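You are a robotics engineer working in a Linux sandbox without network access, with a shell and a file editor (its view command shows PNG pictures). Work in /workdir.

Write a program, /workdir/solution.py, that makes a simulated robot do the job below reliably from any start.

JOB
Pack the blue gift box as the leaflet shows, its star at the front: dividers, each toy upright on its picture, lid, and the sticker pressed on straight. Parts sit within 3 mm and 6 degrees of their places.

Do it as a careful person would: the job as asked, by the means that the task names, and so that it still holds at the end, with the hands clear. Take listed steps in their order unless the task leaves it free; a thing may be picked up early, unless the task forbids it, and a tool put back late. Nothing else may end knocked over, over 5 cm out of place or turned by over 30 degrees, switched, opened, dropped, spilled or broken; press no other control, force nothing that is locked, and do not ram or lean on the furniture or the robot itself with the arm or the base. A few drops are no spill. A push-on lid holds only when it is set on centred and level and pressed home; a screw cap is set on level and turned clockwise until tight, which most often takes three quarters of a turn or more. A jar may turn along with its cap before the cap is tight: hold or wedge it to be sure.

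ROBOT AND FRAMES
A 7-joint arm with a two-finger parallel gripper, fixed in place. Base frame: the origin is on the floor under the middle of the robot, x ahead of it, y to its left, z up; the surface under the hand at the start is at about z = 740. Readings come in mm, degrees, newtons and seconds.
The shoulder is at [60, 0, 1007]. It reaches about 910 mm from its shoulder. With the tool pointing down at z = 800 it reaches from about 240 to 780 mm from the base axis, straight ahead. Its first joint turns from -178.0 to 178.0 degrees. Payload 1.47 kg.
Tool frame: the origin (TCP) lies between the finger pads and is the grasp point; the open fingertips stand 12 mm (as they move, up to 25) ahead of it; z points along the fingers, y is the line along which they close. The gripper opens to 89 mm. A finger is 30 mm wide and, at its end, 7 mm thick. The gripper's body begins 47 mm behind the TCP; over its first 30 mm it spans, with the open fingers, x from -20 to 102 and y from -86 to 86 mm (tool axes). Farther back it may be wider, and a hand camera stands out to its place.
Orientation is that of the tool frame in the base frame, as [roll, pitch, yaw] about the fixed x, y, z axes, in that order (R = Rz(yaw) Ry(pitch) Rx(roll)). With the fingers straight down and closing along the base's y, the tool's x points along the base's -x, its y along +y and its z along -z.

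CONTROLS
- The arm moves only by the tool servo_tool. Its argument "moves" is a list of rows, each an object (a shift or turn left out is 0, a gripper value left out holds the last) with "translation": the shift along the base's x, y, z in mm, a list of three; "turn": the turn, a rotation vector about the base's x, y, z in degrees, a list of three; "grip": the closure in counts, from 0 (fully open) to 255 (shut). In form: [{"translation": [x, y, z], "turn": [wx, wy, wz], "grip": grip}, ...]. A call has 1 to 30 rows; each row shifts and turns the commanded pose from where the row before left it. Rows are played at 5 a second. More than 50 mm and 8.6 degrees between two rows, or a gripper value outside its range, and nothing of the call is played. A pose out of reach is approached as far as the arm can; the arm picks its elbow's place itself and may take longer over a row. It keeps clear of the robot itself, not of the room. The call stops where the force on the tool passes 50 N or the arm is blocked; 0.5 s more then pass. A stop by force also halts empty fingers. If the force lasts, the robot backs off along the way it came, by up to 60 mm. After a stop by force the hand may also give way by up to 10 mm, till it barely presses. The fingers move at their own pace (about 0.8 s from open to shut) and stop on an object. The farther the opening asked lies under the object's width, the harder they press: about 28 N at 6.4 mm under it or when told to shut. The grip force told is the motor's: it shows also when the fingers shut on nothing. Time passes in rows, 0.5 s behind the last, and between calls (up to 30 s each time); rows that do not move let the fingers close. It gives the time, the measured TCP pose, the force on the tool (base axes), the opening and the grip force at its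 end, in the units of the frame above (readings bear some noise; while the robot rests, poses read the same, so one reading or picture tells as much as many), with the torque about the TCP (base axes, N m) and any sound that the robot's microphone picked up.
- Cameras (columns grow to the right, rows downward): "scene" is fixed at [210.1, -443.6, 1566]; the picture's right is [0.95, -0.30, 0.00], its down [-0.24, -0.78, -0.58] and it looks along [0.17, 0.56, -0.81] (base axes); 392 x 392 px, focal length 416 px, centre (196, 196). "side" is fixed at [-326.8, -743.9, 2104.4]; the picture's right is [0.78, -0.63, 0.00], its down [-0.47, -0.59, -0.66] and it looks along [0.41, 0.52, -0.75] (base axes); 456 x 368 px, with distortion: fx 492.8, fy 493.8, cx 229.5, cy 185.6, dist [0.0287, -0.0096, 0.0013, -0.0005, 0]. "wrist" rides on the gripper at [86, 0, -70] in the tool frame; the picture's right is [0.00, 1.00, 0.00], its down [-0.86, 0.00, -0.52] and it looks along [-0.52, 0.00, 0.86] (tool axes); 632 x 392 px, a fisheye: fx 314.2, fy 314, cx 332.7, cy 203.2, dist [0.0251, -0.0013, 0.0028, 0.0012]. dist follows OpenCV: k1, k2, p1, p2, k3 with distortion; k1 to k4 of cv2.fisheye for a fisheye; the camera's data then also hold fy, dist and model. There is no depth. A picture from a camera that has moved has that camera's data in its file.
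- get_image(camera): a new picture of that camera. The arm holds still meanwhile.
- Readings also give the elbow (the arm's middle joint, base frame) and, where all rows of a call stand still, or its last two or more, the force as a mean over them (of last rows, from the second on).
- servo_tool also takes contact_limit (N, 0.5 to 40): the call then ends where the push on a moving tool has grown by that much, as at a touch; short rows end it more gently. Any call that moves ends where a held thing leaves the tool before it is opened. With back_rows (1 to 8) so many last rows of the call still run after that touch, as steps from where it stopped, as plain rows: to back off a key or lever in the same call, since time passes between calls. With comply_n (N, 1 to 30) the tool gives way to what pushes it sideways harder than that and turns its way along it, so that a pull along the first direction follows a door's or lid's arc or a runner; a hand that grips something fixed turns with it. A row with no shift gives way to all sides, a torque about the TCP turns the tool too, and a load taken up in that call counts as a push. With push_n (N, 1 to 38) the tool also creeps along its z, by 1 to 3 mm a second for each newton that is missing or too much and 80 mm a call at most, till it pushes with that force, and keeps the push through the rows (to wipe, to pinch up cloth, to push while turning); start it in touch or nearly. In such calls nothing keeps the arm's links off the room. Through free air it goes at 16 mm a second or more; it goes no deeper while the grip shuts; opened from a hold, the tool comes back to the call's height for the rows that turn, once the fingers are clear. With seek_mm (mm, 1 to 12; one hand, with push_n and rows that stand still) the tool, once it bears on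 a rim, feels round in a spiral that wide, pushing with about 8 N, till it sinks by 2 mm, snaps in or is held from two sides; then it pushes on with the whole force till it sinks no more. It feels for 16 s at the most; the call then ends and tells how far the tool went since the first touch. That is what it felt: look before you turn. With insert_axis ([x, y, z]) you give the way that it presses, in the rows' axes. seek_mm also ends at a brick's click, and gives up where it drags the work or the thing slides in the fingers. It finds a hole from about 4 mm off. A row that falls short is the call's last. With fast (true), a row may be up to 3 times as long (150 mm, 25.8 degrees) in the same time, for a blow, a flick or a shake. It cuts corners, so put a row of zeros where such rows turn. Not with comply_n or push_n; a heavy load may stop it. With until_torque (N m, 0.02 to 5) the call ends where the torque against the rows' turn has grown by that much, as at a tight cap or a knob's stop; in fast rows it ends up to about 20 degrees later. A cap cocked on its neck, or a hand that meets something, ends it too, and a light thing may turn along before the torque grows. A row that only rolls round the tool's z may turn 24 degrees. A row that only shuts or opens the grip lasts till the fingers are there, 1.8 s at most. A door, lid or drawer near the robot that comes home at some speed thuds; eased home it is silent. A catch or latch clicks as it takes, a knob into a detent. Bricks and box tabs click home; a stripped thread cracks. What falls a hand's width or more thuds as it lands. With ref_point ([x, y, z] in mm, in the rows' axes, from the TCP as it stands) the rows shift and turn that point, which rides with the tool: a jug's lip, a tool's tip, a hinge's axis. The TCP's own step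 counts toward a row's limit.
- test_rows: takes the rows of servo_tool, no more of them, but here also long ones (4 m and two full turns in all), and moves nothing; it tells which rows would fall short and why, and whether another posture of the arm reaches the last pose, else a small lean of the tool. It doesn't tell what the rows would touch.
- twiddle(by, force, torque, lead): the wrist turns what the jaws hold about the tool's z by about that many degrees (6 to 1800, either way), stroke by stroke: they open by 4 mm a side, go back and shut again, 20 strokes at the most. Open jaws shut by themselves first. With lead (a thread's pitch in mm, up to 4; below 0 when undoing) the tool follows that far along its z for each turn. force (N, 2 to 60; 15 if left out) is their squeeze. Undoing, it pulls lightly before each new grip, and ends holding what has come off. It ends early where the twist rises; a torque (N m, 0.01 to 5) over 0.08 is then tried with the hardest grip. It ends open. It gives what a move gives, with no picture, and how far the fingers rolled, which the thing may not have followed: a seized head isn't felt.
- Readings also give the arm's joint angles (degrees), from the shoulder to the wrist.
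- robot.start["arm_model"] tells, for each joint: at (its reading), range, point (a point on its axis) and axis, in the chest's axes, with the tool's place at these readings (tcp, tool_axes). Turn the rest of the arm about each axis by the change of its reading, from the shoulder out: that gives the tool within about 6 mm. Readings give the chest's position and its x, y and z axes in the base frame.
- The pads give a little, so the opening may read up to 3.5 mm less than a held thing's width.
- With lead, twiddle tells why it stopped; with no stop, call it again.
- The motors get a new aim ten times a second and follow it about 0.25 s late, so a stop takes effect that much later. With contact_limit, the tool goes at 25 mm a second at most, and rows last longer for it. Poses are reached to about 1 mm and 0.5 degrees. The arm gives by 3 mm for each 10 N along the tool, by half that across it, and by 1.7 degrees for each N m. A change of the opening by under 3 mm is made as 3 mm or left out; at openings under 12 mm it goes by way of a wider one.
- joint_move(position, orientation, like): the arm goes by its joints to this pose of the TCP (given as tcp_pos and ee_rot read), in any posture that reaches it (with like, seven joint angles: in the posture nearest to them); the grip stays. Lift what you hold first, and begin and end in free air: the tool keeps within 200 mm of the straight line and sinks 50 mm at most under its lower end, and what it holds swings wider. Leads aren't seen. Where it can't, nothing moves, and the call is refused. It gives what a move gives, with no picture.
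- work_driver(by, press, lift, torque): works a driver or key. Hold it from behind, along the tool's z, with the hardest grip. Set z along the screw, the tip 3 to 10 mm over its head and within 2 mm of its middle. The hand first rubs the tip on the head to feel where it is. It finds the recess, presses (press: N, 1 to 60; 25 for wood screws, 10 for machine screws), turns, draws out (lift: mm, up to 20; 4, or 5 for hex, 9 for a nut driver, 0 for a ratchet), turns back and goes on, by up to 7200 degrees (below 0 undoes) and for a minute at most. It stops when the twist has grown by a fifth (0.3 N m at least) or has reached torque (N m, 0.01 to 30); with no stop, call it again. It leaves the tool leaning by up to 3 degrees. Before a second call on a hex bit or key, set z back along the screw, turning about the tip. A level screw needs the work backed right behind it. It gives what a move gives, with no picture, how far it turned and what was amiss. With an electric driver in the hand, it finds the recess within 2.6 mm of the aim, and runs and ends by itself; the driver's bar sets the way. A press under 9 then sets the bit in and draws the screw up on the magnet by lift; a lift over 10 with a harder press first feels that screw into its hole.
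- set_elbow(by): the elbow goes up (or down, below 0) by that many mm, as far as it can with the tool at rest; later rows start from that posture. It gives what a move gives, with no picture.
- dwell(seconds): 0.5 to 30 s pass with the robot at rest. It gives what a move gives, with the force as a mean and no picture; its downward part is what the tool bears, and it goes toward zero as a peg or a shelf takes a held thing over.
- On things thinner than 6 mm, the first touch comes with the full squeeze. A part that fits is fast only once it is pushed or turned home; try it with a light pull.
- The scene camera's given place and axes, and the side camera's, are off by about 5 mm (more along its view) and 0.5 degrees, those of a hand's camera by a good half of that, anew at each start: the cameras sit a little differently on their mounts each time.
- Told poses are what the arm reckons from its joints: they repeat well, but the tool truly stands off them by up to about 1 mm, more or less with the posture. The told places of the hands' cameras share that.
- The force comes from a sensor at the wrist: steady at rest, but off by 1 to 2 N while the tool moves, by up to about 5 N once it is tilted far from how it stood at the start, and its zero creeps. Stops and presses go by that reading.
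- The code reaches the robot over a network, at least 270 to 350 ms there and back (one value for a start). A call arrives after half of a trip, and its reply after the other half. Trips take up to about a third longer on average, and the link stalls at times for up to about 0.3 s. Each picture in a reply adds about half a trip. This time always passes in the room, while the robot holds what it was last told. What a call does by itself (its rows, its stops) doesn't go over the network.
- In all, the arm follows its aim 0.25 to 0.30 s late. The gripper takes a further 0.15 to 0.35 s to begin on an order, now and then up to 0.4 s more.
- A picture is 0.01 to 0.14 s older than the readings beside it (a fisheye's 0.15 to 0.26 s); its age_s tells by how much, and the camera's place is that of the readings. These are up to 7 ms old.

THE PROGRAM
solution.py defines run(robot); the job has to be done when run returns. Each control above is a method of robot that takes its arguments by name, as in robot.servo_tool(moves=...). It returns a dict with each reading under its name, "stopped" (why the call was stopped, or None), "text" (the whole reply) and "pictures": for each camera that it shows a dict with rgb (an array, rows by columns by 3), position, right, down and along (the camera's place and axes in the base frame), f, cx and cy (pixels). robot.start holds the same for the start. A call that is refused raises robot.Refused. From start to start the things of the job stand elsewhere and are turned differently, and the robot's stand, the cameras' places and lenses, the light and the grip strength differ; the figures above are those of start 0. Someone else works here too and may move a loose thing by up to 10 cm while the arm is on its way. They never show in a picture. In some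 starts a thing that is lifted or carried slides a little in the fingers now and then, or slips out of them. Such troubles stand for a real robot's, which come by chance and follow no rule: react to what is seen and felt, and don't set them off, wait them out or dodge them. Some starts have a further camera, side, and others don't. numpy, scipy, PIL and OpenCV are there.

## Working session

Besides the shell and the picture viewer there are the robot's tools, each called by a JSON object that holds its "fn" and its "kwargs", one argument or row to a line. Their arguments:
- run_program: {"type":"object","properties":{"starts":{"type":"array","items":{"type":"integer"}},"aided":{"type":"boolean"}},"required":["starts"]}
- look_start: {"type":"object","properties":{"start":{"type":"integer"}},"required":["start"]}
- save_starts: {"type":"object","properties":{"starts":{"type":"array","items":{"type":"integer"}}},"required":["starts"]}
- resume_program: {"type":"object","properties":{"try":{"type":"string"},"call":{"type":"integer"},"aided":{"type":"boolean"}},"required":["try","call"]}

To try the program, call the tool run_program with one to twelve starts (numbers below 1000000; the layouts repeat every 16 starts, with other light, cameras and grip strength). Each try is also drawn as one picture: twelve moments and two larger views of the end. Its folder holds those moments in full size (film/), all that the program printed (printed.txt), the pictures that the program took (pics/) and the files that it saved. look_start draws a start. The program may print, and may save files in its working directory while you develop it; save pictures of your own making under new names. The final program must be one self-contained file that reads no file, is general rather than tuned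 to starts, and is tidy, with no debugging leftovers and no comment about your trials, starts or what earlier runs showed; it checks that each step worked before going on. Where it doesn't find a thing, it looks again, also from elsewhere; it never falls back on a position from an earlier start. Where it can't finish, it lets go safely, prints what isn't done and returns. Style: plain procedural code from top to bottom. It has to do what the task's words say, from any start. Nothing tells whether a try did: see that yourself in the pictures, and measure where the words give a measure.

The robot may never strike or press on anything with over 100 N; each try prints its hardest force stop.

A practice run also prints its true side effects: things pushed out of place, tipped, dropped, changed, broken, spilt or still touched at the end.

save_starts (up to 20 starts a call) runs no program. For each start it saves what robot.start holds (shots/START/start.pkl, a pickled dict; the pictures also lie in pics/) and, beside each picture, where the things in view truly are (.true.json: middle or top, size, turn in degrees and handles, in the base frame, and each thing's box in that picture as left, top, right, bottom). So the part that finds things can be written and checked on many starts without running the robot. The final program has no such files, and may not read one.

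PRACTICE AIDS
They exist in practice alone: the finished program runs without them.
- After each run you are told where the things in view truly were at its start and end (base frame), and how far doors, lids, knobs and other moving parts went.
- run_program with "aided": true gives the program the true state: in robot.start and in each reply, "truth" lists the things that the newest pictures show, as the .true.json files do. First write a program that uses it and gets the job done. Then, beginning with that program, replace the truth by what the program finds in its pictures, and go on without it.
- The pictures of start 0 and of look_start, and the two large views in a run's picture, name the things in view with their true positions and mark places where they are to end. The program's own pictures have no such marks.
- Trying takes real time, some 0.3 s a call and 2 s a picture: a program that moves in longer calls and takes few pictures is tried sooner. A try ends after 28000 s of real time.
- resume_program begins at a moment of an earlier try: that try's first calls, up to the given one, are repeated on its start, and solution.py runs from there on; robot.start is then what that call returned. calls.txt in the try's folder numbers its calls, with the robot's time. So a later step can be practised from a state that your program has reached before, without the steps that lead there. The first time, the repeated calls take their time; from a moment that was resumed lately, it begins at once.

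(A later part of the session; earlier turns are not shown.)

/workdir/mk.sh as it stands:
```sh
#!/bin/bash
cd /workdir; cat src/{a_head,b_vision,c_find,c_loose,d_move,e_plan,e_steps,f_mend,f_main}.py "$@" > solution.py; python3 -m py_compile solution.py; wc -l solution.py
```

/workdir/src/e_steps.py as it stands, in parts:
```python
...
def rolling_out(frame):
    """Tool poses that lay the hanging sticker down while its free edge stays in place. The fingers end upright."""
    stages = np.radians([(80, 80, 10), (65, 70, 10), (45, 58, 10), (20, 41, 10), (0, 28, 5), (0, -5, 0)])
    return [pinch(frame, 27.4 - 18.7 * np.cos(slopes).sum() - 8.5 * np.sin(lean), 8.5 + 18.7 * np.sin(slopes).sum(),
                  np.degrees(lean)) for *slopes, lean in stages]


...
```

{"fn": "run_program", "kwargs": {
  "starts": [303,304,308,309,310,312,313,315,317,333],
  "aided": true
}}

```text
start 303: the program ran to its end; ended at 286 s after 149 calls; force stops 0; side effects: none; picture: runs/080_start303/film.png
truly, at the start (base frame, mm): toy gift box middle [470.0, 237.0, 771.0], turned -91.0 degrees; long divider middle [286.0, 392.0, 763.0], turned -93.0 degrees; short divider middle [252.0, 394.0, 763.0], turned -93.0 degrees; long divider middle [353.0, 389.0, 763.0], turned -93.0 degrees; short divider middle [320.0, 391.0, 763.0], turned -93.0 degrees; wooden skittle middle [451.0, -122.0, 766.0], turned 89.0 degrees; wooden tree middle [355.0, 30.0, 766.0], turned 177.0 degrees; wooden rocket middle [334.0, 213.0, 766.0], turned 86.0 degrees; wooden bell middle [263.0, -64.0, 766.0], turned -13.0 degrees; wooden lighthouse middle [449.0, 76.0, 766.0], turned -87.0 degrees; wooden toadstool middle [376.0, -33.0, 766.0], turned -22.0 degrees;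 wooden drum middle [245.0, 182.0, 763.0], turned 122.0 degrees; wooden cupcake middle [361.0, -96.0, 766.0], turned -162.0 degrees; wooden tower middle [306.0, -147.0, 766.0], turned -11.0 degrees; ribboned lid middle [496.0, 473.0, 762.0], turned -99.0 degrees; gift sticker middle [537.0, -58.0, 816.0], turned -126.0 degrees
truly, at the end (base frame, mm): toy gift box middle [472.0, 238.0, 771.0], turned -91.0 degrees; long divider middle [286.0, 392.0, 763.0], turned -93.0 degrees; short divider middle [252.0, 394.0, 763.0], turned -93.0 degrees; long divider middle [353.0, 389.0, 763.0], turned -93.0 degrees; short divider middle [320.0, 391.0, 763.0], turned -93.0 degrees; wooden skittle middle [451.0, -122.0, 766.0], turned 89.0 degrees; wooden tree middle [355.0, 30.0, 766.0], turned 177.0 degrees; wooden rocket middle [334.0, 213.0, 766.0], turned 86.0 degrees; wooden bell middle [263.0, -64.0, 766.0], turned -13.0 degrees; wooden lighthouse middle [449.0, 76.0, 766.0], turned -87.0 degrees; wooden toadstool middle [376.0, -33.0, 766.0], turned -22.0 degrees; wooden drum middle [245.0, 182.0, 763.0], turned 122.0 degrees; wooden cupcake middle [361.0, -96.0, 766.0], turned -162.0 degrees; wooden tower middle [306.0, -147.0, 766.0], turned -11.0 degrees; ribboned lid middle [472.0, 238.0, 806.0], turned -91.0 degrees; gift sticker middle [424.0, 187.0, 805.0], turned -91.0 degrees
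toys  table 740.1
  press at [ -0.7 -10.    4.7]
sticker true [-1.   0.1] 0 [805.0, 806.0] lid [784.0, 829.0] flip 0 lays [[0.5, -1.7], [-0.5, -0.5], [-0.5, -0.5]]
cpu 40 pics 22

start 304: the program ran to its end; ended at 296 s after 154 calls; force stops 0; side effects: none; picture: runs/080_start304/film.png
truly, at the start (base frame, mm): toy gift box middle [479.0, 163.0, 771.0], turned -89.0 degrees; long divider middle [356.0, 451.0, 763.0], turned -77.0 degrees; short divider middle [323.0, 444.0, 763.0], turned -77.0 degrees; long divider middle [423.0, 466.0, 763.0], turned -77.0 degrees; short divider middle [390.0, 459.0, 763.0], turned -77.0 degrees; wooden skittle middle [333.0, -241.0, 766.0], turned -172.0 degrees; wooden tree middle [415.0, -26.0, 766.0], turned -120.0 degrees; wooden rocket middle [562.0, -111.0, 766.0], turned -168.0 degrees; wooden bell middle [590.0, 23.0, 766.0], turned 13.0 degrees; wooden lighthouse middle [356.0, 197.0, 766.0], turned 69.0 degrees; wooden toadstool middle [279.0, 25.0, 766.0], turned -101.0 degrees; wooden drum middle [290.0, 252.0, 763.0], turned -27.0 degrees; wooden cupcake middle [349.0, 280.0, 766.0], turned -160.0 degrees; wooden tower middle [391.0, -210.0, 766.0], turned -69.0 degrees; ribboned lid middle [547.0, 405.0, 762.0], turned -90.0 degrees; gift sticker middle [610.0, -116.0, 816.0], turned -96.0 degrees
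truly, at the end (base frame, mm): toy gift box middle [480.0, 163.0, 771.0], turned -89.0 degrees; long divider middle [356.0, 451.0, 763.0], turned -77.0 degrees; short divider middle [323.0, 444.0, 763.0], turned -77.0 degrees; long divider middle [423.0, 466.0, 763.0], turned -77.0 degrees; short divider middle [390.0, 459.0, 763.0], turned -77.0 degrees; wooden skittle middle [333.0, -241.0, 766.0], turned -172.0 degrees; wooden tree middle [415.0, -26.0, 766.0], turned -120.0 degrees; wooden rocket middle [562.0, -111.0, 766.0], turned -168.0 degrees; wooden bell middle [590.0, 23.0, 766.0], turned 13.0 degrees; wooden lighthouse middle [356.0, 197.0, 766.0], turned 69.0 degrees; wooden toadstool middle [279.0, 25.0, 766.0], turned -101.0 degrees; wooden drum middle [290.0, 252.0, 763.0], turned -27.0 degrees; wooden cupcake middle [349.0, 280.0, 766.0], turned -160.0 degrees; wooden tower middle [391.0, -210.0, 766.0], turned -69.0 degrees; ribboned lid middle [480.0, 163.0, 806.0], turned -89.0 degrees; gift sticker middle [432.0, 110.0, 805.0], turned -89.0 degrees
toys  table 740.1
  press at [-0.2 -9.5 -0.3]
sticker true [-1.1 -2.2] 0 [805.0, 806.0] lid [784.0, 829.0] flip 180 lays [[-1.1, -3.3], [0.3, -2.4], [-0.8, -2.0], [-0.8, -2.2]]
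cpu 40 pics 24

start 308: the program ran to its end; ended at 300 s after 152 calls; force stops 0; side effects: none; picture: runs/080_start308/film.png
truly, at the start (base frame, mm): toy gift box middle [227.0, 522.0, 771.0], turned -51.0 degrees; long divider middle [-33.0, 567.0, 763.0], turned -40.0 degrees; short divider middle [-55.0, 541.0, 763.0], turned -40.0 degrees; long divider middle [11.0, 619.0, 763.0], turned -40.0 degrees; short divider middle [-11.0, 593.0, 763.0], turned -40.0 degrees; wooden skittle middle [398.0, 259.0, 766.0], turned 41.0 degrees; wooden tree middle [201.0, 360.0, 766.0], turned 143.0 degrees; wooden rocket middle [337.0, 158.0, 766.0], turned -87.0 degrees; wooden bell middle [121.0, 334.0, 766.0], turned -147.0 degrees; wooden lighthouse middle [333.0, 437.0, 766.0], turned -168.0 degrees; wooden toadstool middle [560.0, 287.0, 766.0], turned -120.0 degrees; wooden drum middle [97.0, 414.0, 763.0], turned 8.0 degrees; wooden cupcake middle [402.0, 525.0, 766.0], turned -117.0 degrees; wooden tower middle [209.0, 270.0, 766.0], turned 5.0 degrees; ribboned lid middle [106.0, 723.0, 762.0], turned -127.0 degrees; gift sticker middle [482.0, 404.0, 816.0], turned -51.0 degrees
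truly, at the end (base frame, mm): toy gift box middle [228.0, 525.0, 771.0], turned -51.0 degrees; long divider middle [-33.0, 567.0, 763.0], turned -40.0 degrees; short divider middle [-55.0, 541.0, 763.0], turned -40.0 degrees; long divider middle [11.0, 619.0, 763.0], turned -40.0 degrees; short divider middle [-11.0, 593.0, 763.0], turned -40.0 degrees; wooden skittle middle [398.0, 259.0, 766.0], turned 41.0 degrees; wooden tree middle [201.0, 360.0, 766.0], turned 143.0 degrees; wooden rocket middle [337.0, 158.0, 766.0], turned -87.0 degrees; wooden bell middle [121.0, 334.0, 766.0], turned -147.0 degrees; wooden lighthouse middle [333.0, 437.0, 766.0], turned -168.0 degrees; wooden toadstool middle [560.0, 287.0, 766.0], turned -120.0 degrees; wooden drum middle [97.0, 414.0, 763.0], turned 8.0 degrees; wooden cupcake middle [402.0, 525.0, 766.0], turned -117.0 degrees; wooden tower middle [209.0, 270.0, 766.0], turned 5.0 degrees; ribboned lid middle [228.0, 526.0, 806.0], turned -51.0 degrees; gift sticker middle [224.0, 456.0, 805.0], turned -51.0 degrees
toys  table 740.4
  press at [-1.5 -8.2  7.1]
sticker true [-1.5 -0.6] 0 [805.0, 806.0] lid [784.0, 829.0] flip 0 lays [[1.3, -0.6], [0.6, -0.1], [-1.1, 0.4], [-1.1, 0.4]]
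cpu 40 pics 23

start 309: the program ran to its end; ended at 280 s after 143 calls; force stops 0; side effects: none; picture: runs/080_start309/film.png
truly, at the start (base frame, mm): toy gift box middle [467.0, 298.0, 771.0], turned 27.0 degrees; long divider middle [336.0, 545.0, 763.0], turned -82.0 degrees; short divider middle [303.0, 541.0, 763.0], turned -82.0 degrees; long divider middle [404.0, 555.0, 763.0], turned -82.0 degrees; short divider middle [370.0, 550.0, 763.0], turned -82.0 degrees; wooden skittle middle [311.0, 49.0, 766.0], turned -20.0 degrees; wooden tree middle [563.0, 131.0, 766.0], turned 25.0 degrees; wooden rocket middle [424.0, -237.0, 766.0], turned 57.0 degrees; wooden bell middle [440.0, -128.0, 766.0], turned 49.0 degrees; wooden lighthouse middle [408.0, -48.0, 766.0], turned -63.0 degrees; wooden toadstool middle [353.0, -79.0, 766.0], turned 5.0 degrees; wooden drum middle [401.0, 49.0, 763.0], turned 157.0 degrees; wooden cupcake middle [302.0, 319.0, 766.0], turned 172.0 degrees; wooden tower middle [611.0, -121.0, 766.0], turned -111.0 degrees; ribboned lid middle [550.0, 531.0, 762.0], turned 85.0 degrees; gift sticker middle [509.0, 1.0, 816.0], turned -77.0 degrees
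truly, at the end (base frame, mm): toy gift box middle [469.0, 297.0, 771.0], turned 27.0 degrees; long divider middle [336.0, 545.0, 763.0], turned -82.0 degrees; short divider middle [303.0, 541.0, 763.0], turned -82.0 degrees; long divider middle [404.0, 555.0, 763.0], turned -82.0 degrees; short divider middle [370.0, 550.0, 763.0], turned -82.0 degrees; wooden skittle middle [311.0, 49.0, 766.0], turned -20.0 degrees; wooden tree middle [563.0, 131.0, 766.0], turned 25.0 degrees; wooden rocket middle [424.0, -237.0, 766.0], turned 57.0 degrees; wooden bell middle [440.0, -128.0, 766.0], turned 49.0 degrees; wooden lighthouse middle [408.0, -48.0, 766.0], turned -63.0 degrees; wooden toadstool middle [353.0, -79.0, 766.0], turned 5.0 degrees; wooden drum middle [401.0, 49.0, 763.0], turned 157.0 degrees; wooden cupcake middle [302.0, 319.0, 766.0], turned 172.0 degrees; wooden tower middle [611.0, -121.0, 766.0], turned -111.0 degrees; ribboned lid middle [469.0, 297.0, 806.0], turned 27.0 degrees; gift sticker middle [537.0, 281.0, 805.0], turned 28.0 degrees
toys  table 740.3
  press at [ 1.6 -9.  -0.3]
sticker true [-0.2  1.3] 0 [805.0, 806.0] lid [784.0, 829.0] flip 180 lays [[-1.0, -0.2], [0.4, 1.7], [0.4, 1.6]]
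cpu 40 pics 22

start 310: the program ran to its end; ended at 287 s after 144 calls; force stops 0; side effects: none; picture: runs/080_start310/film.png
truly, at the start (base frame, mm): toy gift box middle [519.0, 231.0, 771.0], turned 179.0 degrees; long divider middle [394.0, 547.0, 763.0], turned -96.0 degrees; short divider middle [360.0, 551.0, 763.0], turned -96.0 degrees; long divider middle [462.0, 540.0, 763.0], turned -96.0 degrees; short divider middle [428.0, 543.0, 763.0], turned -96.0 degrees; wooden skittle middle [498.0, 92.0, 766.0], turned 59.0 degrees; wooden tree middle [448.0, -113.0, 766.0], turned 117.0 degrees; wooden rocket middle [654.0, 242.0, 766.0], turned -61.0 degrees; wooden bell middle [366.0, 169.0, 766.0], turned -152.0 degrees; wooden lighthouse middle [625.0, -72.0, 766.0], turned -131.0 degrees; wooden toadstool middle [388.0, 339.0, 766.0], turned 131.0 degrees; wooden drum middle [418.0, 33.0, 763.0], turned 119.0 degrees; wooden cupcake middle [529.0, 372.0, 766.0], turned 85.0 degrees; wooden tower middle [355.0, 37.0, 766.0], turned 40.0 degrees; ribboned lid middle [592.0, 531.0, 762.0], turned -87.0 degrees; gift sticker middle [621.0, 28.0, 816.0], turned -88.0 degrees
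truly, at the end (base frame, mm): toy gift box middle [521.0, 234.0, 771.0], turned 178.0 degrees; long divider middle [394.0, 547.0, 763.0], turned -96.0 degrees; short divider middle [360.0, 551.0, 763.0], turned -96.0 degrees; long divider middle [462.0, 540.0, 763.0], turned -96.0 degrees; short divider middle [428.0, 543.0, 763.0], turned -96.0 degrees; wooden skittle middle [498.0, 92.0, 766.0], turned 59.0 degrees; wooden tree middle [448.0, -113.0, 766.0], turned 117.0 degrees; wooden rocket middle [654.0, 242.0, 766.0], turned -61.0 degrees; wooden bell middle [366.0, 169.0, 766.0], turned -152.0 degrees; wooden lighthouse middle [625.0, -72.0, 766.0], turned -131.0 degrees; wooden toadstool middle [388.0, 339.0, 766.0], turned 131.0 degrees; wooden drum middle [418.0, 33.0, 763.0], turned 119.0 degrees; wooden cupcake middle [529.0, 372.0, 766.0], turned 85.0 degrees; wooden tower middle [355.0, 37.0, 766.0], turned 40.0 degrees; ribboned lid middle [521.0, 234.0, 806.0], turned 178.0 degrees; gift sticker middle [470.0, 284.0, 805.0], turned 178.0 degrees
toys  table 739.8
  press at [ -0.2 -11.3   4.3]
sticker true [-0.3 -1.2] 0 [805.0, 806.0] lid [784.0, 829.0] flip 0 lays [[1.7, -0.9], [0.1, -0.9], [-0.3, -0.7], [-0.3, -0.7]]
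cpu 40 pics 23

start 312: the program ran to its end; ended at 296 s after 153 calls; force stops 0; side effects: none; picture: runs/080_start312/film.png
truly, at the start (base frame, mm): toy gift box middle [502.0, 278.0, 771.0], turned -96.0 degrees; long divider middle [330.0, 536.0, 763.0], turned -82.0 degrees; short divider middle [296.0, 531.0, 763.0], turned -82.0 degrees; long divider middle [397.0, 546.0, 763.0], turned -82.0 degrees; short divider middle [363.0, 541.0, 763.0], turned -82.0 degrees; wooden skittle middle [600.0, 86.0, 766.0], turned -174.0 degrees; wooden tree middle [313.0, 152.0, 766.0], turned 140.0 degrees; wooden rocket middle [316.0, 354.0, 766.0], turned -98.0 degrees; wooden bell middle [395.0, 46.0, 766.0], turned 126.0 degrees; wooden lighthouse middle [490.0, -126.0, 766.0], turned 26.0 degrees; wooden toadstool middle [308.0, 216.0, 766.0], turned -3.0 degrees; wooden drum middle [351.0, -74.0, 763.0], turned 168.0 degrees; wooden cupcake middle [348.0, -203.0, 766.0], turned -98.0 degrees; wooden tower middle [506.0, 94.0, 766.0], turned 84.0 degrees; ribboned lid middle [530.0, 542.0, 762.0], turned -92.0 degrees; gift sticker middle [593.0, -28.0, 816.0], turned -97.0 degrees
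truly, at the end (base frame, mm): toy gift box middle [504.0, 279.0, 771.0], turned -96.0 degrees; long divider middle [330.0, 536.0, 763.0], turned -82.0 degrees; short divider middle [296.0, 531.0, 763.0], turned -82.0 degrees; long divider middle [397.0, 546.0, 763.0], turned -82.0 degrees; short divider middle [363.0, 541.0, 763.0], turned -82.0 degrees; wooden skittle middle [600.0, 86.0, 766.0], turned -174.0 degrees; wooden tree middle [313.0, 152.0, 766.0], turned 140.0 degrees; wooden rocket middle [316.0, 354.0, 766.0], turned -98.0 degrees; wooden bell middle [395.0, 46.0, 766.0], turned 126.0 degrees; wooden lighthouse middle [490.0, -126.0, 766.0], turned 26.0 degrees; wooden toadstool middle [308.0, 216.0, 766.0], turned -3.0 degrees; wooden drum middle [351.0, -74.0, 763.0], turned 168.0 degrees; wooden cupcake middle [348.0, -203.0, 766.0], turned -98.0 degrees; wooden tower middle [506.0, 94.0, 766.0], turned 84.0 degrees; ribboned lid middle [504.0, 279.0, 806.0], turned -95.0 degrees; gift sticker middle [452.0, 231.0, 805.0], turned -95.0 degrees
toys  table 740.1
  press at [ 0.9 -9.4 -0.3]
sticker true [-0.6 -0.6] 0 [805.0, 806.0] lid [784.0, 829.0] flip 0 lays [[0.4, -2.3], [-0.1, -0.9], [-0.1, -0.9]]
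cpu 40 pics 23

start 313: the program ran to its end; ended at 288 s after 152 calls; force stops 0; side effects: none; picture: runs/080_start313/film.png
truly, at the start (base frame, mm): toy gift box middle [493.0, 156.0, 771.0], turned -84.0 degrees; long divider middle [333.0, 382.0, 763.0], turned -91.0 degrees; short divider middle [299.0, 382.0, 763.0], turned -91.0 degrees; long divider middle [401.0, 380.0, 763.0], turned -91.0 degrees; short divider middle [367.0, 381.0, 763.0], turned -91.0 degrees; wooden skittle middle [318.0, -296.0, 766.0], turned 100.0 degrees; wooden tree middle [405.0, -73.0, 766.0], turned -84.0 degrees; wooden rocket middle [362.0, 242.0, 766.0], turned 109.0 degrees; wooden bell middle [313.0, 169.0, 766.0], turned 150.0 degrees; wooden lighthouse middle [592.0, 294.0, 766.0], turned 68.0 degrees; wooden toadstool middle [491.0, -67.0, 766.0], turned 15.0 degrees; wooden drum middle [585.0, -16.0, 763.0], turned 92.0 degrees; wooden cupcake middle [356.0, 13.0, 766.0], turned 94.0 degrees; wooden tower middle [296.0, -158.0, 766.0], turned -62.0 degrees; ribboned lid middle [520.0, 432.0, 762.0], turned 92.0 degrees; gift sticker middle [538.0, -145.0, 816.0], turned -82.0 degrees
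truly, at the end (base frame, mm): toy gift box middle [502.0, 158.0, 771.0], turned -83.0 degrees; long divider middle [333.0, 382.0, 763.0], turned -91.0 degrees; short divider middle [299.0, 382.0, 763.0], turned -91.0 degrees; long divider middle [401.0, 380.0, 763.0], turned -91.0 degrees; short divider middle [367.0, 381.0, 763.0], turned -91.0 degrees; wooden skittle middle [318.0, -296.0, 766.0], turned 100.0 degrees; wooden tree middle [405.0, -73.0, 766.0], turned -84.0 degrees; wooden rocket middle [362.0, 242.0, 766.0], turned 109.0 degrees; wooden bell middle [313.0, 169.0, 766.0], turned 150.0 degrees; wooden lighthouse middle [592.0, 294.0, 766.0], turned 68.0 degrees; wooden toadstool middle [491.0, -67.0, 766.0], turned 15.0 degrees; wooden drum middle [585.0, -16.0, 763.0], turned 92.0 degrees; wooden cupcake middle [356.0, 13.0, 766.0], turned 94.0 degrees; wooden tower middle [296.0, -158.0, 766.0], turned -62.0 degrees; ribboned lid middle [502.0, 158.0, 806.0], turned 97.0 degrees; gift sticker middle [461.0, 99.0, 805.0], turned -83.0 degrees
toys  table 739.6
  press at [ 0.  -9.4 -0.2]
sticker true [ 0.5 -1. ] 0 [805.0, 806.0] lid [784.0, 829.0] flip 180 lays [[0.3, -2.2], [0.0, -1.2], [0.0, -1.2]]
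cpu 40 pics 23

start 315: the program ran to its end; ended at 295 s after 149 calls; force stops 0; side effects: none; picture: runs/080_start315/film.png
truly, at the start (base frame, mm): toy gift box middle [270.0, 491.0, 771.0], turned 59.0 degrees; long divider middle [-12.0, 574.0, 763.0], turned -46.0 degrees; short divider middle [-37.0, 550.0, 763.0], turned -46.0 degrees; long divider middle [37.0, 620.0, 763.0], turned -46.0 degrees; short divider middle [12.0, 597.0, 763.0], turned -46.0 degrees; wooden skittle middle [142.0, 405.0, 766.0], turned 48.0 degrees; wooden tree middle [449.0, 295.0, 766.0], turned -93.0 degrees; wooden rocket middle [366.0, 199.0, 766.0], turned -135.0 degrees; wooden bell middle [446.0, 49.0, 766.0], turned 159.0 degrees; wooden lighthouse middle [453.0, 396.0, 766.0], turned 23.0 degrees; wooden toadstool middle [191.0, 339.0, 766.0], turned 101.0 degrees; wooden drum middle [350.0, 315.0, 763.0], turned -21.0 degrees; wooden cupcake middle [69.0, 471.0, 766.0], turned 167.0 degrees; wooden tower middle [540.0, 253.0, 766.0], turned -28.0 degrees; ribboned lid middle [155.0, 671.0, 762.0], turned -45.0 degrees; gift sticker middle [536.0, 325.0, 816.0], turned -50.0 degrees
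truly, at the end (base frame, mm): toy gift box middle [265.0, 496.0, 771.0], turned 60.0 degrees; long divider middle [-12.0, 574.0, 763.0], turned -46.0 degrees; short divider middle [-37.0, 550.0, 763.0], turned -46.0 degrees; long divider middle [37.0, 620.0, 763.0], turned -46.0 degrees; short divider middle [12.0, 597.0, 763.0], turned -46.0 degrees; wooden skittle middle [142.0, 405.0, 766.0], turned 48.0 degrees; wooden tree middle [449.0, 295.0, 766.0], turned -93.0 degrees; wooden rocket middle [366.0, 199.0, 766.0], turned -135.0 degrees; wooden bell middle [446.0, 49.0, 766.0], turned 159.0 degrees; wooden lighthouse middle [453.0, 396.0, 766.0], turned 23.0 degrees; wooden toadstool middle [191.0, 339.0, 766.0], turned 101.0 degrees; wooden drum middle [350.0, 315.0, 763.0], turned -21.0 degrees; wooden cupcake middle [69.0, 471.0, 766.0], turned 167.0 degrees; wooden tower middle [540.0, 253.0, 766.0], turned -28.0 degrees; ribboned lid middle [265.0, 496.0, 806.0], turned -120.0 degrees; gift sticker middle [333.0, 519.0, 805.0], turned 61.0 degrees
toys  table 740.1
  press at [-0.8 -9.4 -0.2]
sticker true [ 0.1 -1.3] 0 [805.0, 805.0] lid [784.0, 829.0] flip 180 lays [[2.7, -0.5], [-0.3, 0.2], [0.6, 0.0], [0.4, -0.0]]
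cpu 41 pics 25

start 317: the program ran to its end; ended at 290 s after 144 calls; force stops 0; side effects: none; picture: runs/080_start317/film.png
truly, at the start (base frame, mm): toy gift box middle [286.0, 537.0, 771.0], turned 44.0 degrees; long divider middle [33.0, 543.0, 763.0], turned -43.0 degrees; short divider middle [10.0, 518.0, 763.0], turned -43.0 degrees; long divider middle [79.0, 593.0, 763.0], turned -43.0 degrees; short divider middle [56.0, 568.0, 763.0], turned -43.0 degrees; wooden skittle middle [358.0, 306.0, 766.0], turned -52.0 degrees; wooden tree middle [538.0, 307.0, 766.0], turned -19.0 degrees; wooden rocket middle [269.0, 336.0, 766.0], turned -1.0 degrees; wooden bell middle [470.0, 278.0, 766.0], turned -95.0 degrees; wooden lighthouse middle [222.0, 635.0, 766.0], turned 43.0 degrees; wooden toadstool middle [299.0, 216.0, 766.0], turned -40.0 degrees; wooden drum middle [95.0, 436.0, 763.0], turned -35.0 degrees; wooden cupcake middle [473.0, 182.0, 766.0], turned 99.0 degrees; wooden tower middle [383.0, 450.0, 766.0], turned -86.0 degrees; ribboned lid middle [112.0, 735.0, 762.0], turned -43.0 degrees; gift sticker middle [540.0, 411.0, 816.0], turned -30.0 degrees
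truly, at the end (base frame, mm): toy gift box middle [283.0, 544.0, 771.0], turned 45.0 degrees; long divider middle [33.0, 543.0, 763.0], turned -43.0 degrees; short divider middle [10.0, 518.0, 763.0], turned -43.0 degrees; long divider middle [79.0, 593.0, 763.0], turned -43.0 degrees; short divider middle [56.0, 568.0, 763.0], turned -43.0 degrees; wooden skittle middle [358.0, 306.0, 766.0], turned -52.0 degrees; wooden tree middle [538.0, 307.0, 766.0], turned -19.0 degrees; wooden rocket middle [269.0, 336.0, 766.0], turned -1.0 degrees; wooden bell middle [470.0, 278.0, 766.0], turned -95.0 degrees; wooden lighthouse middle [222.0, 635.0, 766.0], turned 43.0 degrees; wooden toadstool middle [299.0, 216.0, 766.0], turned -40.0 degrees; wooden drum middle [95.0, 436.0, 763.0], turned -35.0 degrees; wooden cupcake middle [473.0, 182.0, 766.0], turned 99.0 degrees; wooden tower middle [383.0, 450.0, 766.0], turned -86.0 degrees; ribboned lid middle [283.0, 544.0, 806.0], turned -135.0 degrees; gift sticker middle [354.0, 549.0, 805.0], turned 46.0 degrees
toys  table 740.3
  press at [ -1.5 -10.3  -0.2]
sticker true [0.6 0.1] 1 [805.0, 805.0] lid [784.0, 829.0] flip 180 lays [[0.4, -2.0], [0.6, 0.1], [0.5, 0.1]]
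cpu 40 pics 23

start 333: the program ran to its end; ended at 289 s after 146 calls; force stops 0; side effects: none; picture: runs/080_start333/film.png
truly, at the start (base frame, mm): toy gift box middle [286.0, 537.0, 771.0], turned 44.0 degrees; long divider middle [33.0, 543.0, 763.0], turned -43.0 degrees; short divider middle [10.0, 518.0, 763.0], turned -43.0 degrees; long divider middle [79.0, 593.0, 763.0], turned -43.0 degrees; short divider middle [56.0, 568.0, 763.0], turned -43.0 degrees; wooden skittle middle [358.0, 306.0, 766.0], turned -52.0 degrees; wooden tree middle [538.0, 307.0, 766.0], turned -19.0 degrees; wooden rocket middle [269.0, 336.0, 766.0], turned -1.0 degrees; wooden bell middle [470.0, 278.0, 766.0], turned -95.0 degrees; wooden lighthouse middle [222.0, 635.0, 766.0], turned 43.0 degrees; wooden toadstool middle [299.0, 216.0, 766.0], turned -40.0 degrees; wooden drum middle [95.0, 436.0, 763.0], turned -35.0 degrees; wooden cupcake middle [473.0, 182.0, 766.0], turned 99.0 degrees; wooden tower middle [383.0, 450.0, 766.0], turned -86.0 degrees; ribboned lid middle [112.0, 735.0, 762.0], turned -43.0 degrees; gift sticker middle [540.0, 411.0, 816.0], turned -30.0 degrees
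truly, at the end (base frame, mm): toy gift box middle [287.0, 540.0, 771.0], turned 44.0 degrees; long divider middle [33.0, 543.0, 763.0], turned -43.0 degrees; short divider middle [10.0, 518.0, 763.0], turned -43.0 degrees; long divider middle [79.0, 593.0, 763.0], turned -43.0 degrees; short divider middle [56.0, 568.0, 763.0], turned -43.0 degrees; wooden skittle middle [358.0, 306.0, 766.0], turned -52.0 degrees; wooden tree middle [538.0, 307.0, 766.0], turned -19.0 degrees; wooden rocket middle [269.0, 336.0, 766.0], turned -1.0 degrees; wooden bell middle [470.0, 278.0, 766.0], turned -95.0 degrees; wooden lighthouse middle [222.0, 635.0, 766.0], turned 43.0 degrees; wooden toadstool middle [299.0, 216.0, 766.0], turned -40.0 degrees; wooden drum middle [95.0, 436.0, 763.0], turned -35.0 degrees; wooden cupcake middle [473.0, 182.0, 766.0], turned 99.0 degrees; wooden tower middle [383.0, 450.0, 766.0], turned -86.0 degrees; ribboned lid middle [287.0, 540.0, 806.0], turned -136.0 degrees; gift sticker middle [358.0, 544.0, 805.0], turned 44.0 degrees
toys  table 740.2
  press at [ 0.2 -8.3 -0.2]
sticker true [0.6 0.3] 0 [805.0, 806.0] lid [784.0, 829.0] flip 180 lays [[-0.3, 0.3], [0.2, 0.6], [0.1, 0.5]]
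cpu 40 pics 23
```

```bash
cd /workdir; grep -h "sticker true\|press at" runs/073*/printed.txt | cut -c1-200; for s in 303 308 312; do echo $s; grep -A7 "refit free end" runs/080_start$s/log.txt | tail -8 | cut -c1-170; done; grep -c REFUSED runs/080*/log.txt | cut -c6-; grep -h "swing<unfold" runs/080*/log.txt | sed 's/.* q /q /'
```

```text
  press at [-2.1 -8.5  0.2]
sticker true [-0.   1.5] 0 [805.0, 806.0] lid [784.0, 829.0] flip 180 lays [[2.9, 0.3], [0.4, 0.8], [0.2, 1.7], [0.3, 1.7]]
  press at [-0.6 -8.4  0. ]
sticker true [0.8 0.5] 0 [805.0, 806.0] lid [784.0, 829.0] flip 180 lays [[0.2, 0.1], [1.0, 0.2], [0.9, 0.0]]
  press at [ 0.7 -8.8 -0.3]
sticker true [-0.6  1.1] 0 [805.0, 806.0] lid [784.0, 829.0] flip 180 lays [[-0.4, 0.9], [-0.1, 1.6], [-0.3, 1.6]]
  press at [-1.9 -7.2 -0.1]
sticker true [-1.1  1. ] 0 [805.0, 806.0] lid [784.0, 829.0] flip 0 lays [[-1.2, 1.0], [-1.1, 0.9], [-1.1, 0.9], [-1.1, 0.9], [-0.9, 1.6], [-0.9, 1.5]]
  press at [ 1.  -9.  -0.3]
sticker true [1.5 1. ] 0 [805.0, 806.0] lid [784.0, 829.0] flip 180 lays [[-0.0, -0.4], [0.9, 0.5], [1.0, 0.6]]
  press at [ 0.3 -7.6 -0.2]
sticker true [-0.1  1.3] 0 [805.0, 806.0] lid [784.0, 829.0] flip 180 lays [[1.3, -0.4], [0.1, -0.5], [0.3, 1.5], [0.3, 1.7]]
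  press at [ -0.5 -10.    0.1]
sticker true [0.3 0.9] 1 [805.0, 806.0] lid [784.0, 829.0] flip 180 lays [[-0.4, 0.5], [0.7, 0.9], [0.7, 0.8]]
  press at [-0.6 -8.4  4. ]
sticker true [0.9 0.4] 0 [805.0, 806.0] lid [784.0, 829.0] flip 0 lays [[1.6, -1.1], [0.2, -0.9], [1.0, 0.3], [1.0, 0.3]]
  press at [-2.  -8.9  0. ]
sticker true [-0.5  0.5] 0 [805.0, 806.0] lid [784.0, 829.0] flip 180 lays [[0.8, -1.0], [-0.3, 0.0], [-0.1, 0.1]]
  press at [-0.1 -8.4  4.8]
sticker true [-0.6  1. ] 0 [805.0, 806.0] lid [784.0, 829.0] flip 0 lays [[-0.5, -0.3], [-0.2, 0.6], [-0.2, 0.6]]
303
    refit free end [448.5 184.8 805.6] [  2.   -0.  -91.3] d [ 0.5 -1.7  0. ] q 1.00 TRUE [431.0, 185.0, 825.0] -91.0 tilt 46
 #95 195s lay_sticker [412.2, 186.6, 837.5] F [-0.4, 0.4, 1.3] w 0.3 q [16, -1, 11, 142, 0, 39, -61]
 #96 196s grip<lay_sticker [412.1, 186.6, 837.5] F [0.2, 0.3, 0.5] w 12.8 q [16, -1, 11, 142, 0, 39, -61]
 #97 198s move<lift<lift [412.3, 186.9, 835.7] F [0.3, 0.0, 0.5] w 12.8 q [16, 0, 11, 142, 0, 38, -60] STOP 6: the force on the tool changed by
 #98 200s grip<open_to<let_go [412.3, 186.9, 835.8] F [0.3, 0.1, 0.4] w 50.0 q [16, -1, 11, 142, 0, 38, -60]
 #99 201s move<lift<lift [412.2, 187.1, 864.0] F [0.2, 0.4, 0.3] w 50.0 q [16, -4, 11, 140, 1, 44, -61]
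 #100 203s move<lift<lift [411.5, 186.5, 913.8] F [0.1, 0.2, -0.2] w 50.0 q [16, -10, 10, 136, 2, 53, -62]
 #101 204s grip<open_to<locate [411.7, 186.5, 913.8] F [0.2, 0.3, 0.1] w 88.7 q [16, -10, 10, 136, 2, 53, -62]
308
    refit free end [243.9 469.7 805.9] [  6.8  -0.  -50.5] d [ 0.6 -0.1  0. ] q 0.97 TRUE [231.0, 457.0, 824.0] -51.0 tilt 43
 #99 205s lay_sticker [214.0, 447.9, 839.8] F [0.5, 0.1, 0.1] w 0.3 q [54, 11, 16, 126, -5, 42, -54] STOP 11: the force on the tool changed b
 #100 207s grip<lay_sticker [213.9, 447.9, 839.8] F [-0.3, 0.4, -0.1] w 12.8 q [54, 11, 16, 126, -5, 42, -54]
 #101 209s move<lift<lift [214.4, 448.3, 838.4] F [-0.2, 0.3, -0.2] w 12.8 q [54, 11, 16, 126, -5, 42, -54] STOP 6: the force on the tool changed by
 #102 210s grip<open_to<let_go [214.2, 447.8, 838.4] F [-0.2, 0.3, -0.3] w 50.0 q [54, 11, 16, 126, -5, 42, -54]
 #103 212s move<lift<lift [213.7, 447.8, 867.0] F [0.0, 0.4, -0.4] w 50.0 q [54, 8, 17, 125, -3, 46, -55]
 #104 214s move<lift<lift [213.7, 447.8, 917.0] F [-0.2, 0.5, -0.3] w 50.0 q [53, 3, 17, 121, -1, 54, -56]
 #105 215s grip<open_to<locate [213.2, 447.9, 916.6] F [0.0, 0.4, -0.2] w 88.7 q [53, 3, 17, 121, -1, 54, -56]
312
    refit free end [475.5 228.  805.6] [  3.1  -0.  -94.8] d [ 0.4 -2.3  0. ] q 1.00 TRUE [458.0, 228.0, 825.0] -95.0 tilt 45
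 #99 202s lay_sticker [440.0, 231.1, 837.6] F [0.0, -0.2, 0.1] w 0.4 q [9, 7, 22, 132, -4, 40, -50] STOP 11: the force on the tool changed b
 #100 204s grip<lay_sticker [440.0, 231.1, 837.6] F [-0.1, -0.3, 0.0] w 12.7 q [9, 7, 22, 132, -4, 40, -50]
 #101 207s move<lift<lift [440.4, 230.7, 830.7] F [0.0, 0.1, 1.5] w 12.7 q [9, 7, 22, 133, -4, 39, -49] STOP 13: the force on the tool changed b
 #102 209s grip<open_to<let_go [440.5, 230.8, 830.6] F [-0.6, -0.1, 0.3] w 50.0 q [9, 8, 22, 132, -5, 40, -49]
 #103 210s move<lift<lift [440.4, 230.8, 858.1] F [0.5, 0.1, -0.3] w 50.0 q [8, 4, 22, 131, -2, 44, -51]
 #104 211s move<lift<lift [439.4, 230.8, 908.1] F [0.0, 0.2, 0.2] w 50.0 q [8, 0, 22, 128, 0, 52, -53]
 #105 213s grip<open_to<locate [439.9, 231.1, 907.9] F [-0.1, -0.2, 0.2] w 88.8 q [8, 0, 22, 128, 0, 52, -53]
080_start303/log.txt:0
080_start304/log.txt:0
080_start308/log.txt:0
080_start309/log.txt:0
080_start310/log.txt:0
080_start312/log.txt:0
080_start313/log.txt:0
080_start315/log.txt:0
080_start317/log.txt:0
080_start333/log.txt:0
q [0, -11, -1, 129, -7, 54, -51]
q [-16, 1, 3, 115, 1, 53, 82]
q [44, 5, 0, 110, -1, 54, -83]
q [-3, -19, 0, 137, 3, 53, 72]
q [12, 1, -10, 116, 0, 52, -88]
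q [-4, -3, 2, 121, 0, 52, -85]
q [-15, -8, -5, 126, 4, 53, 58]
q [35, 4, -2, 112, 2, 53, 80]
q [35, 15, 2, 97, 3, 57, 66]
q [36, 15, 1, 97, 3, 57, 66]
```

```bash
cd /workdir; sed -i 's/pinch(frame, 27\.4 - /pinch(frame, 27.7 - /' src/e_steps.py; ./mk.sh; cp solution.py final_v4.py; python3 dev/unused.py
```

```text
1929 solution.py
unused ['run']
dups []
sticker_edges {'_camera'}
undefined []
```

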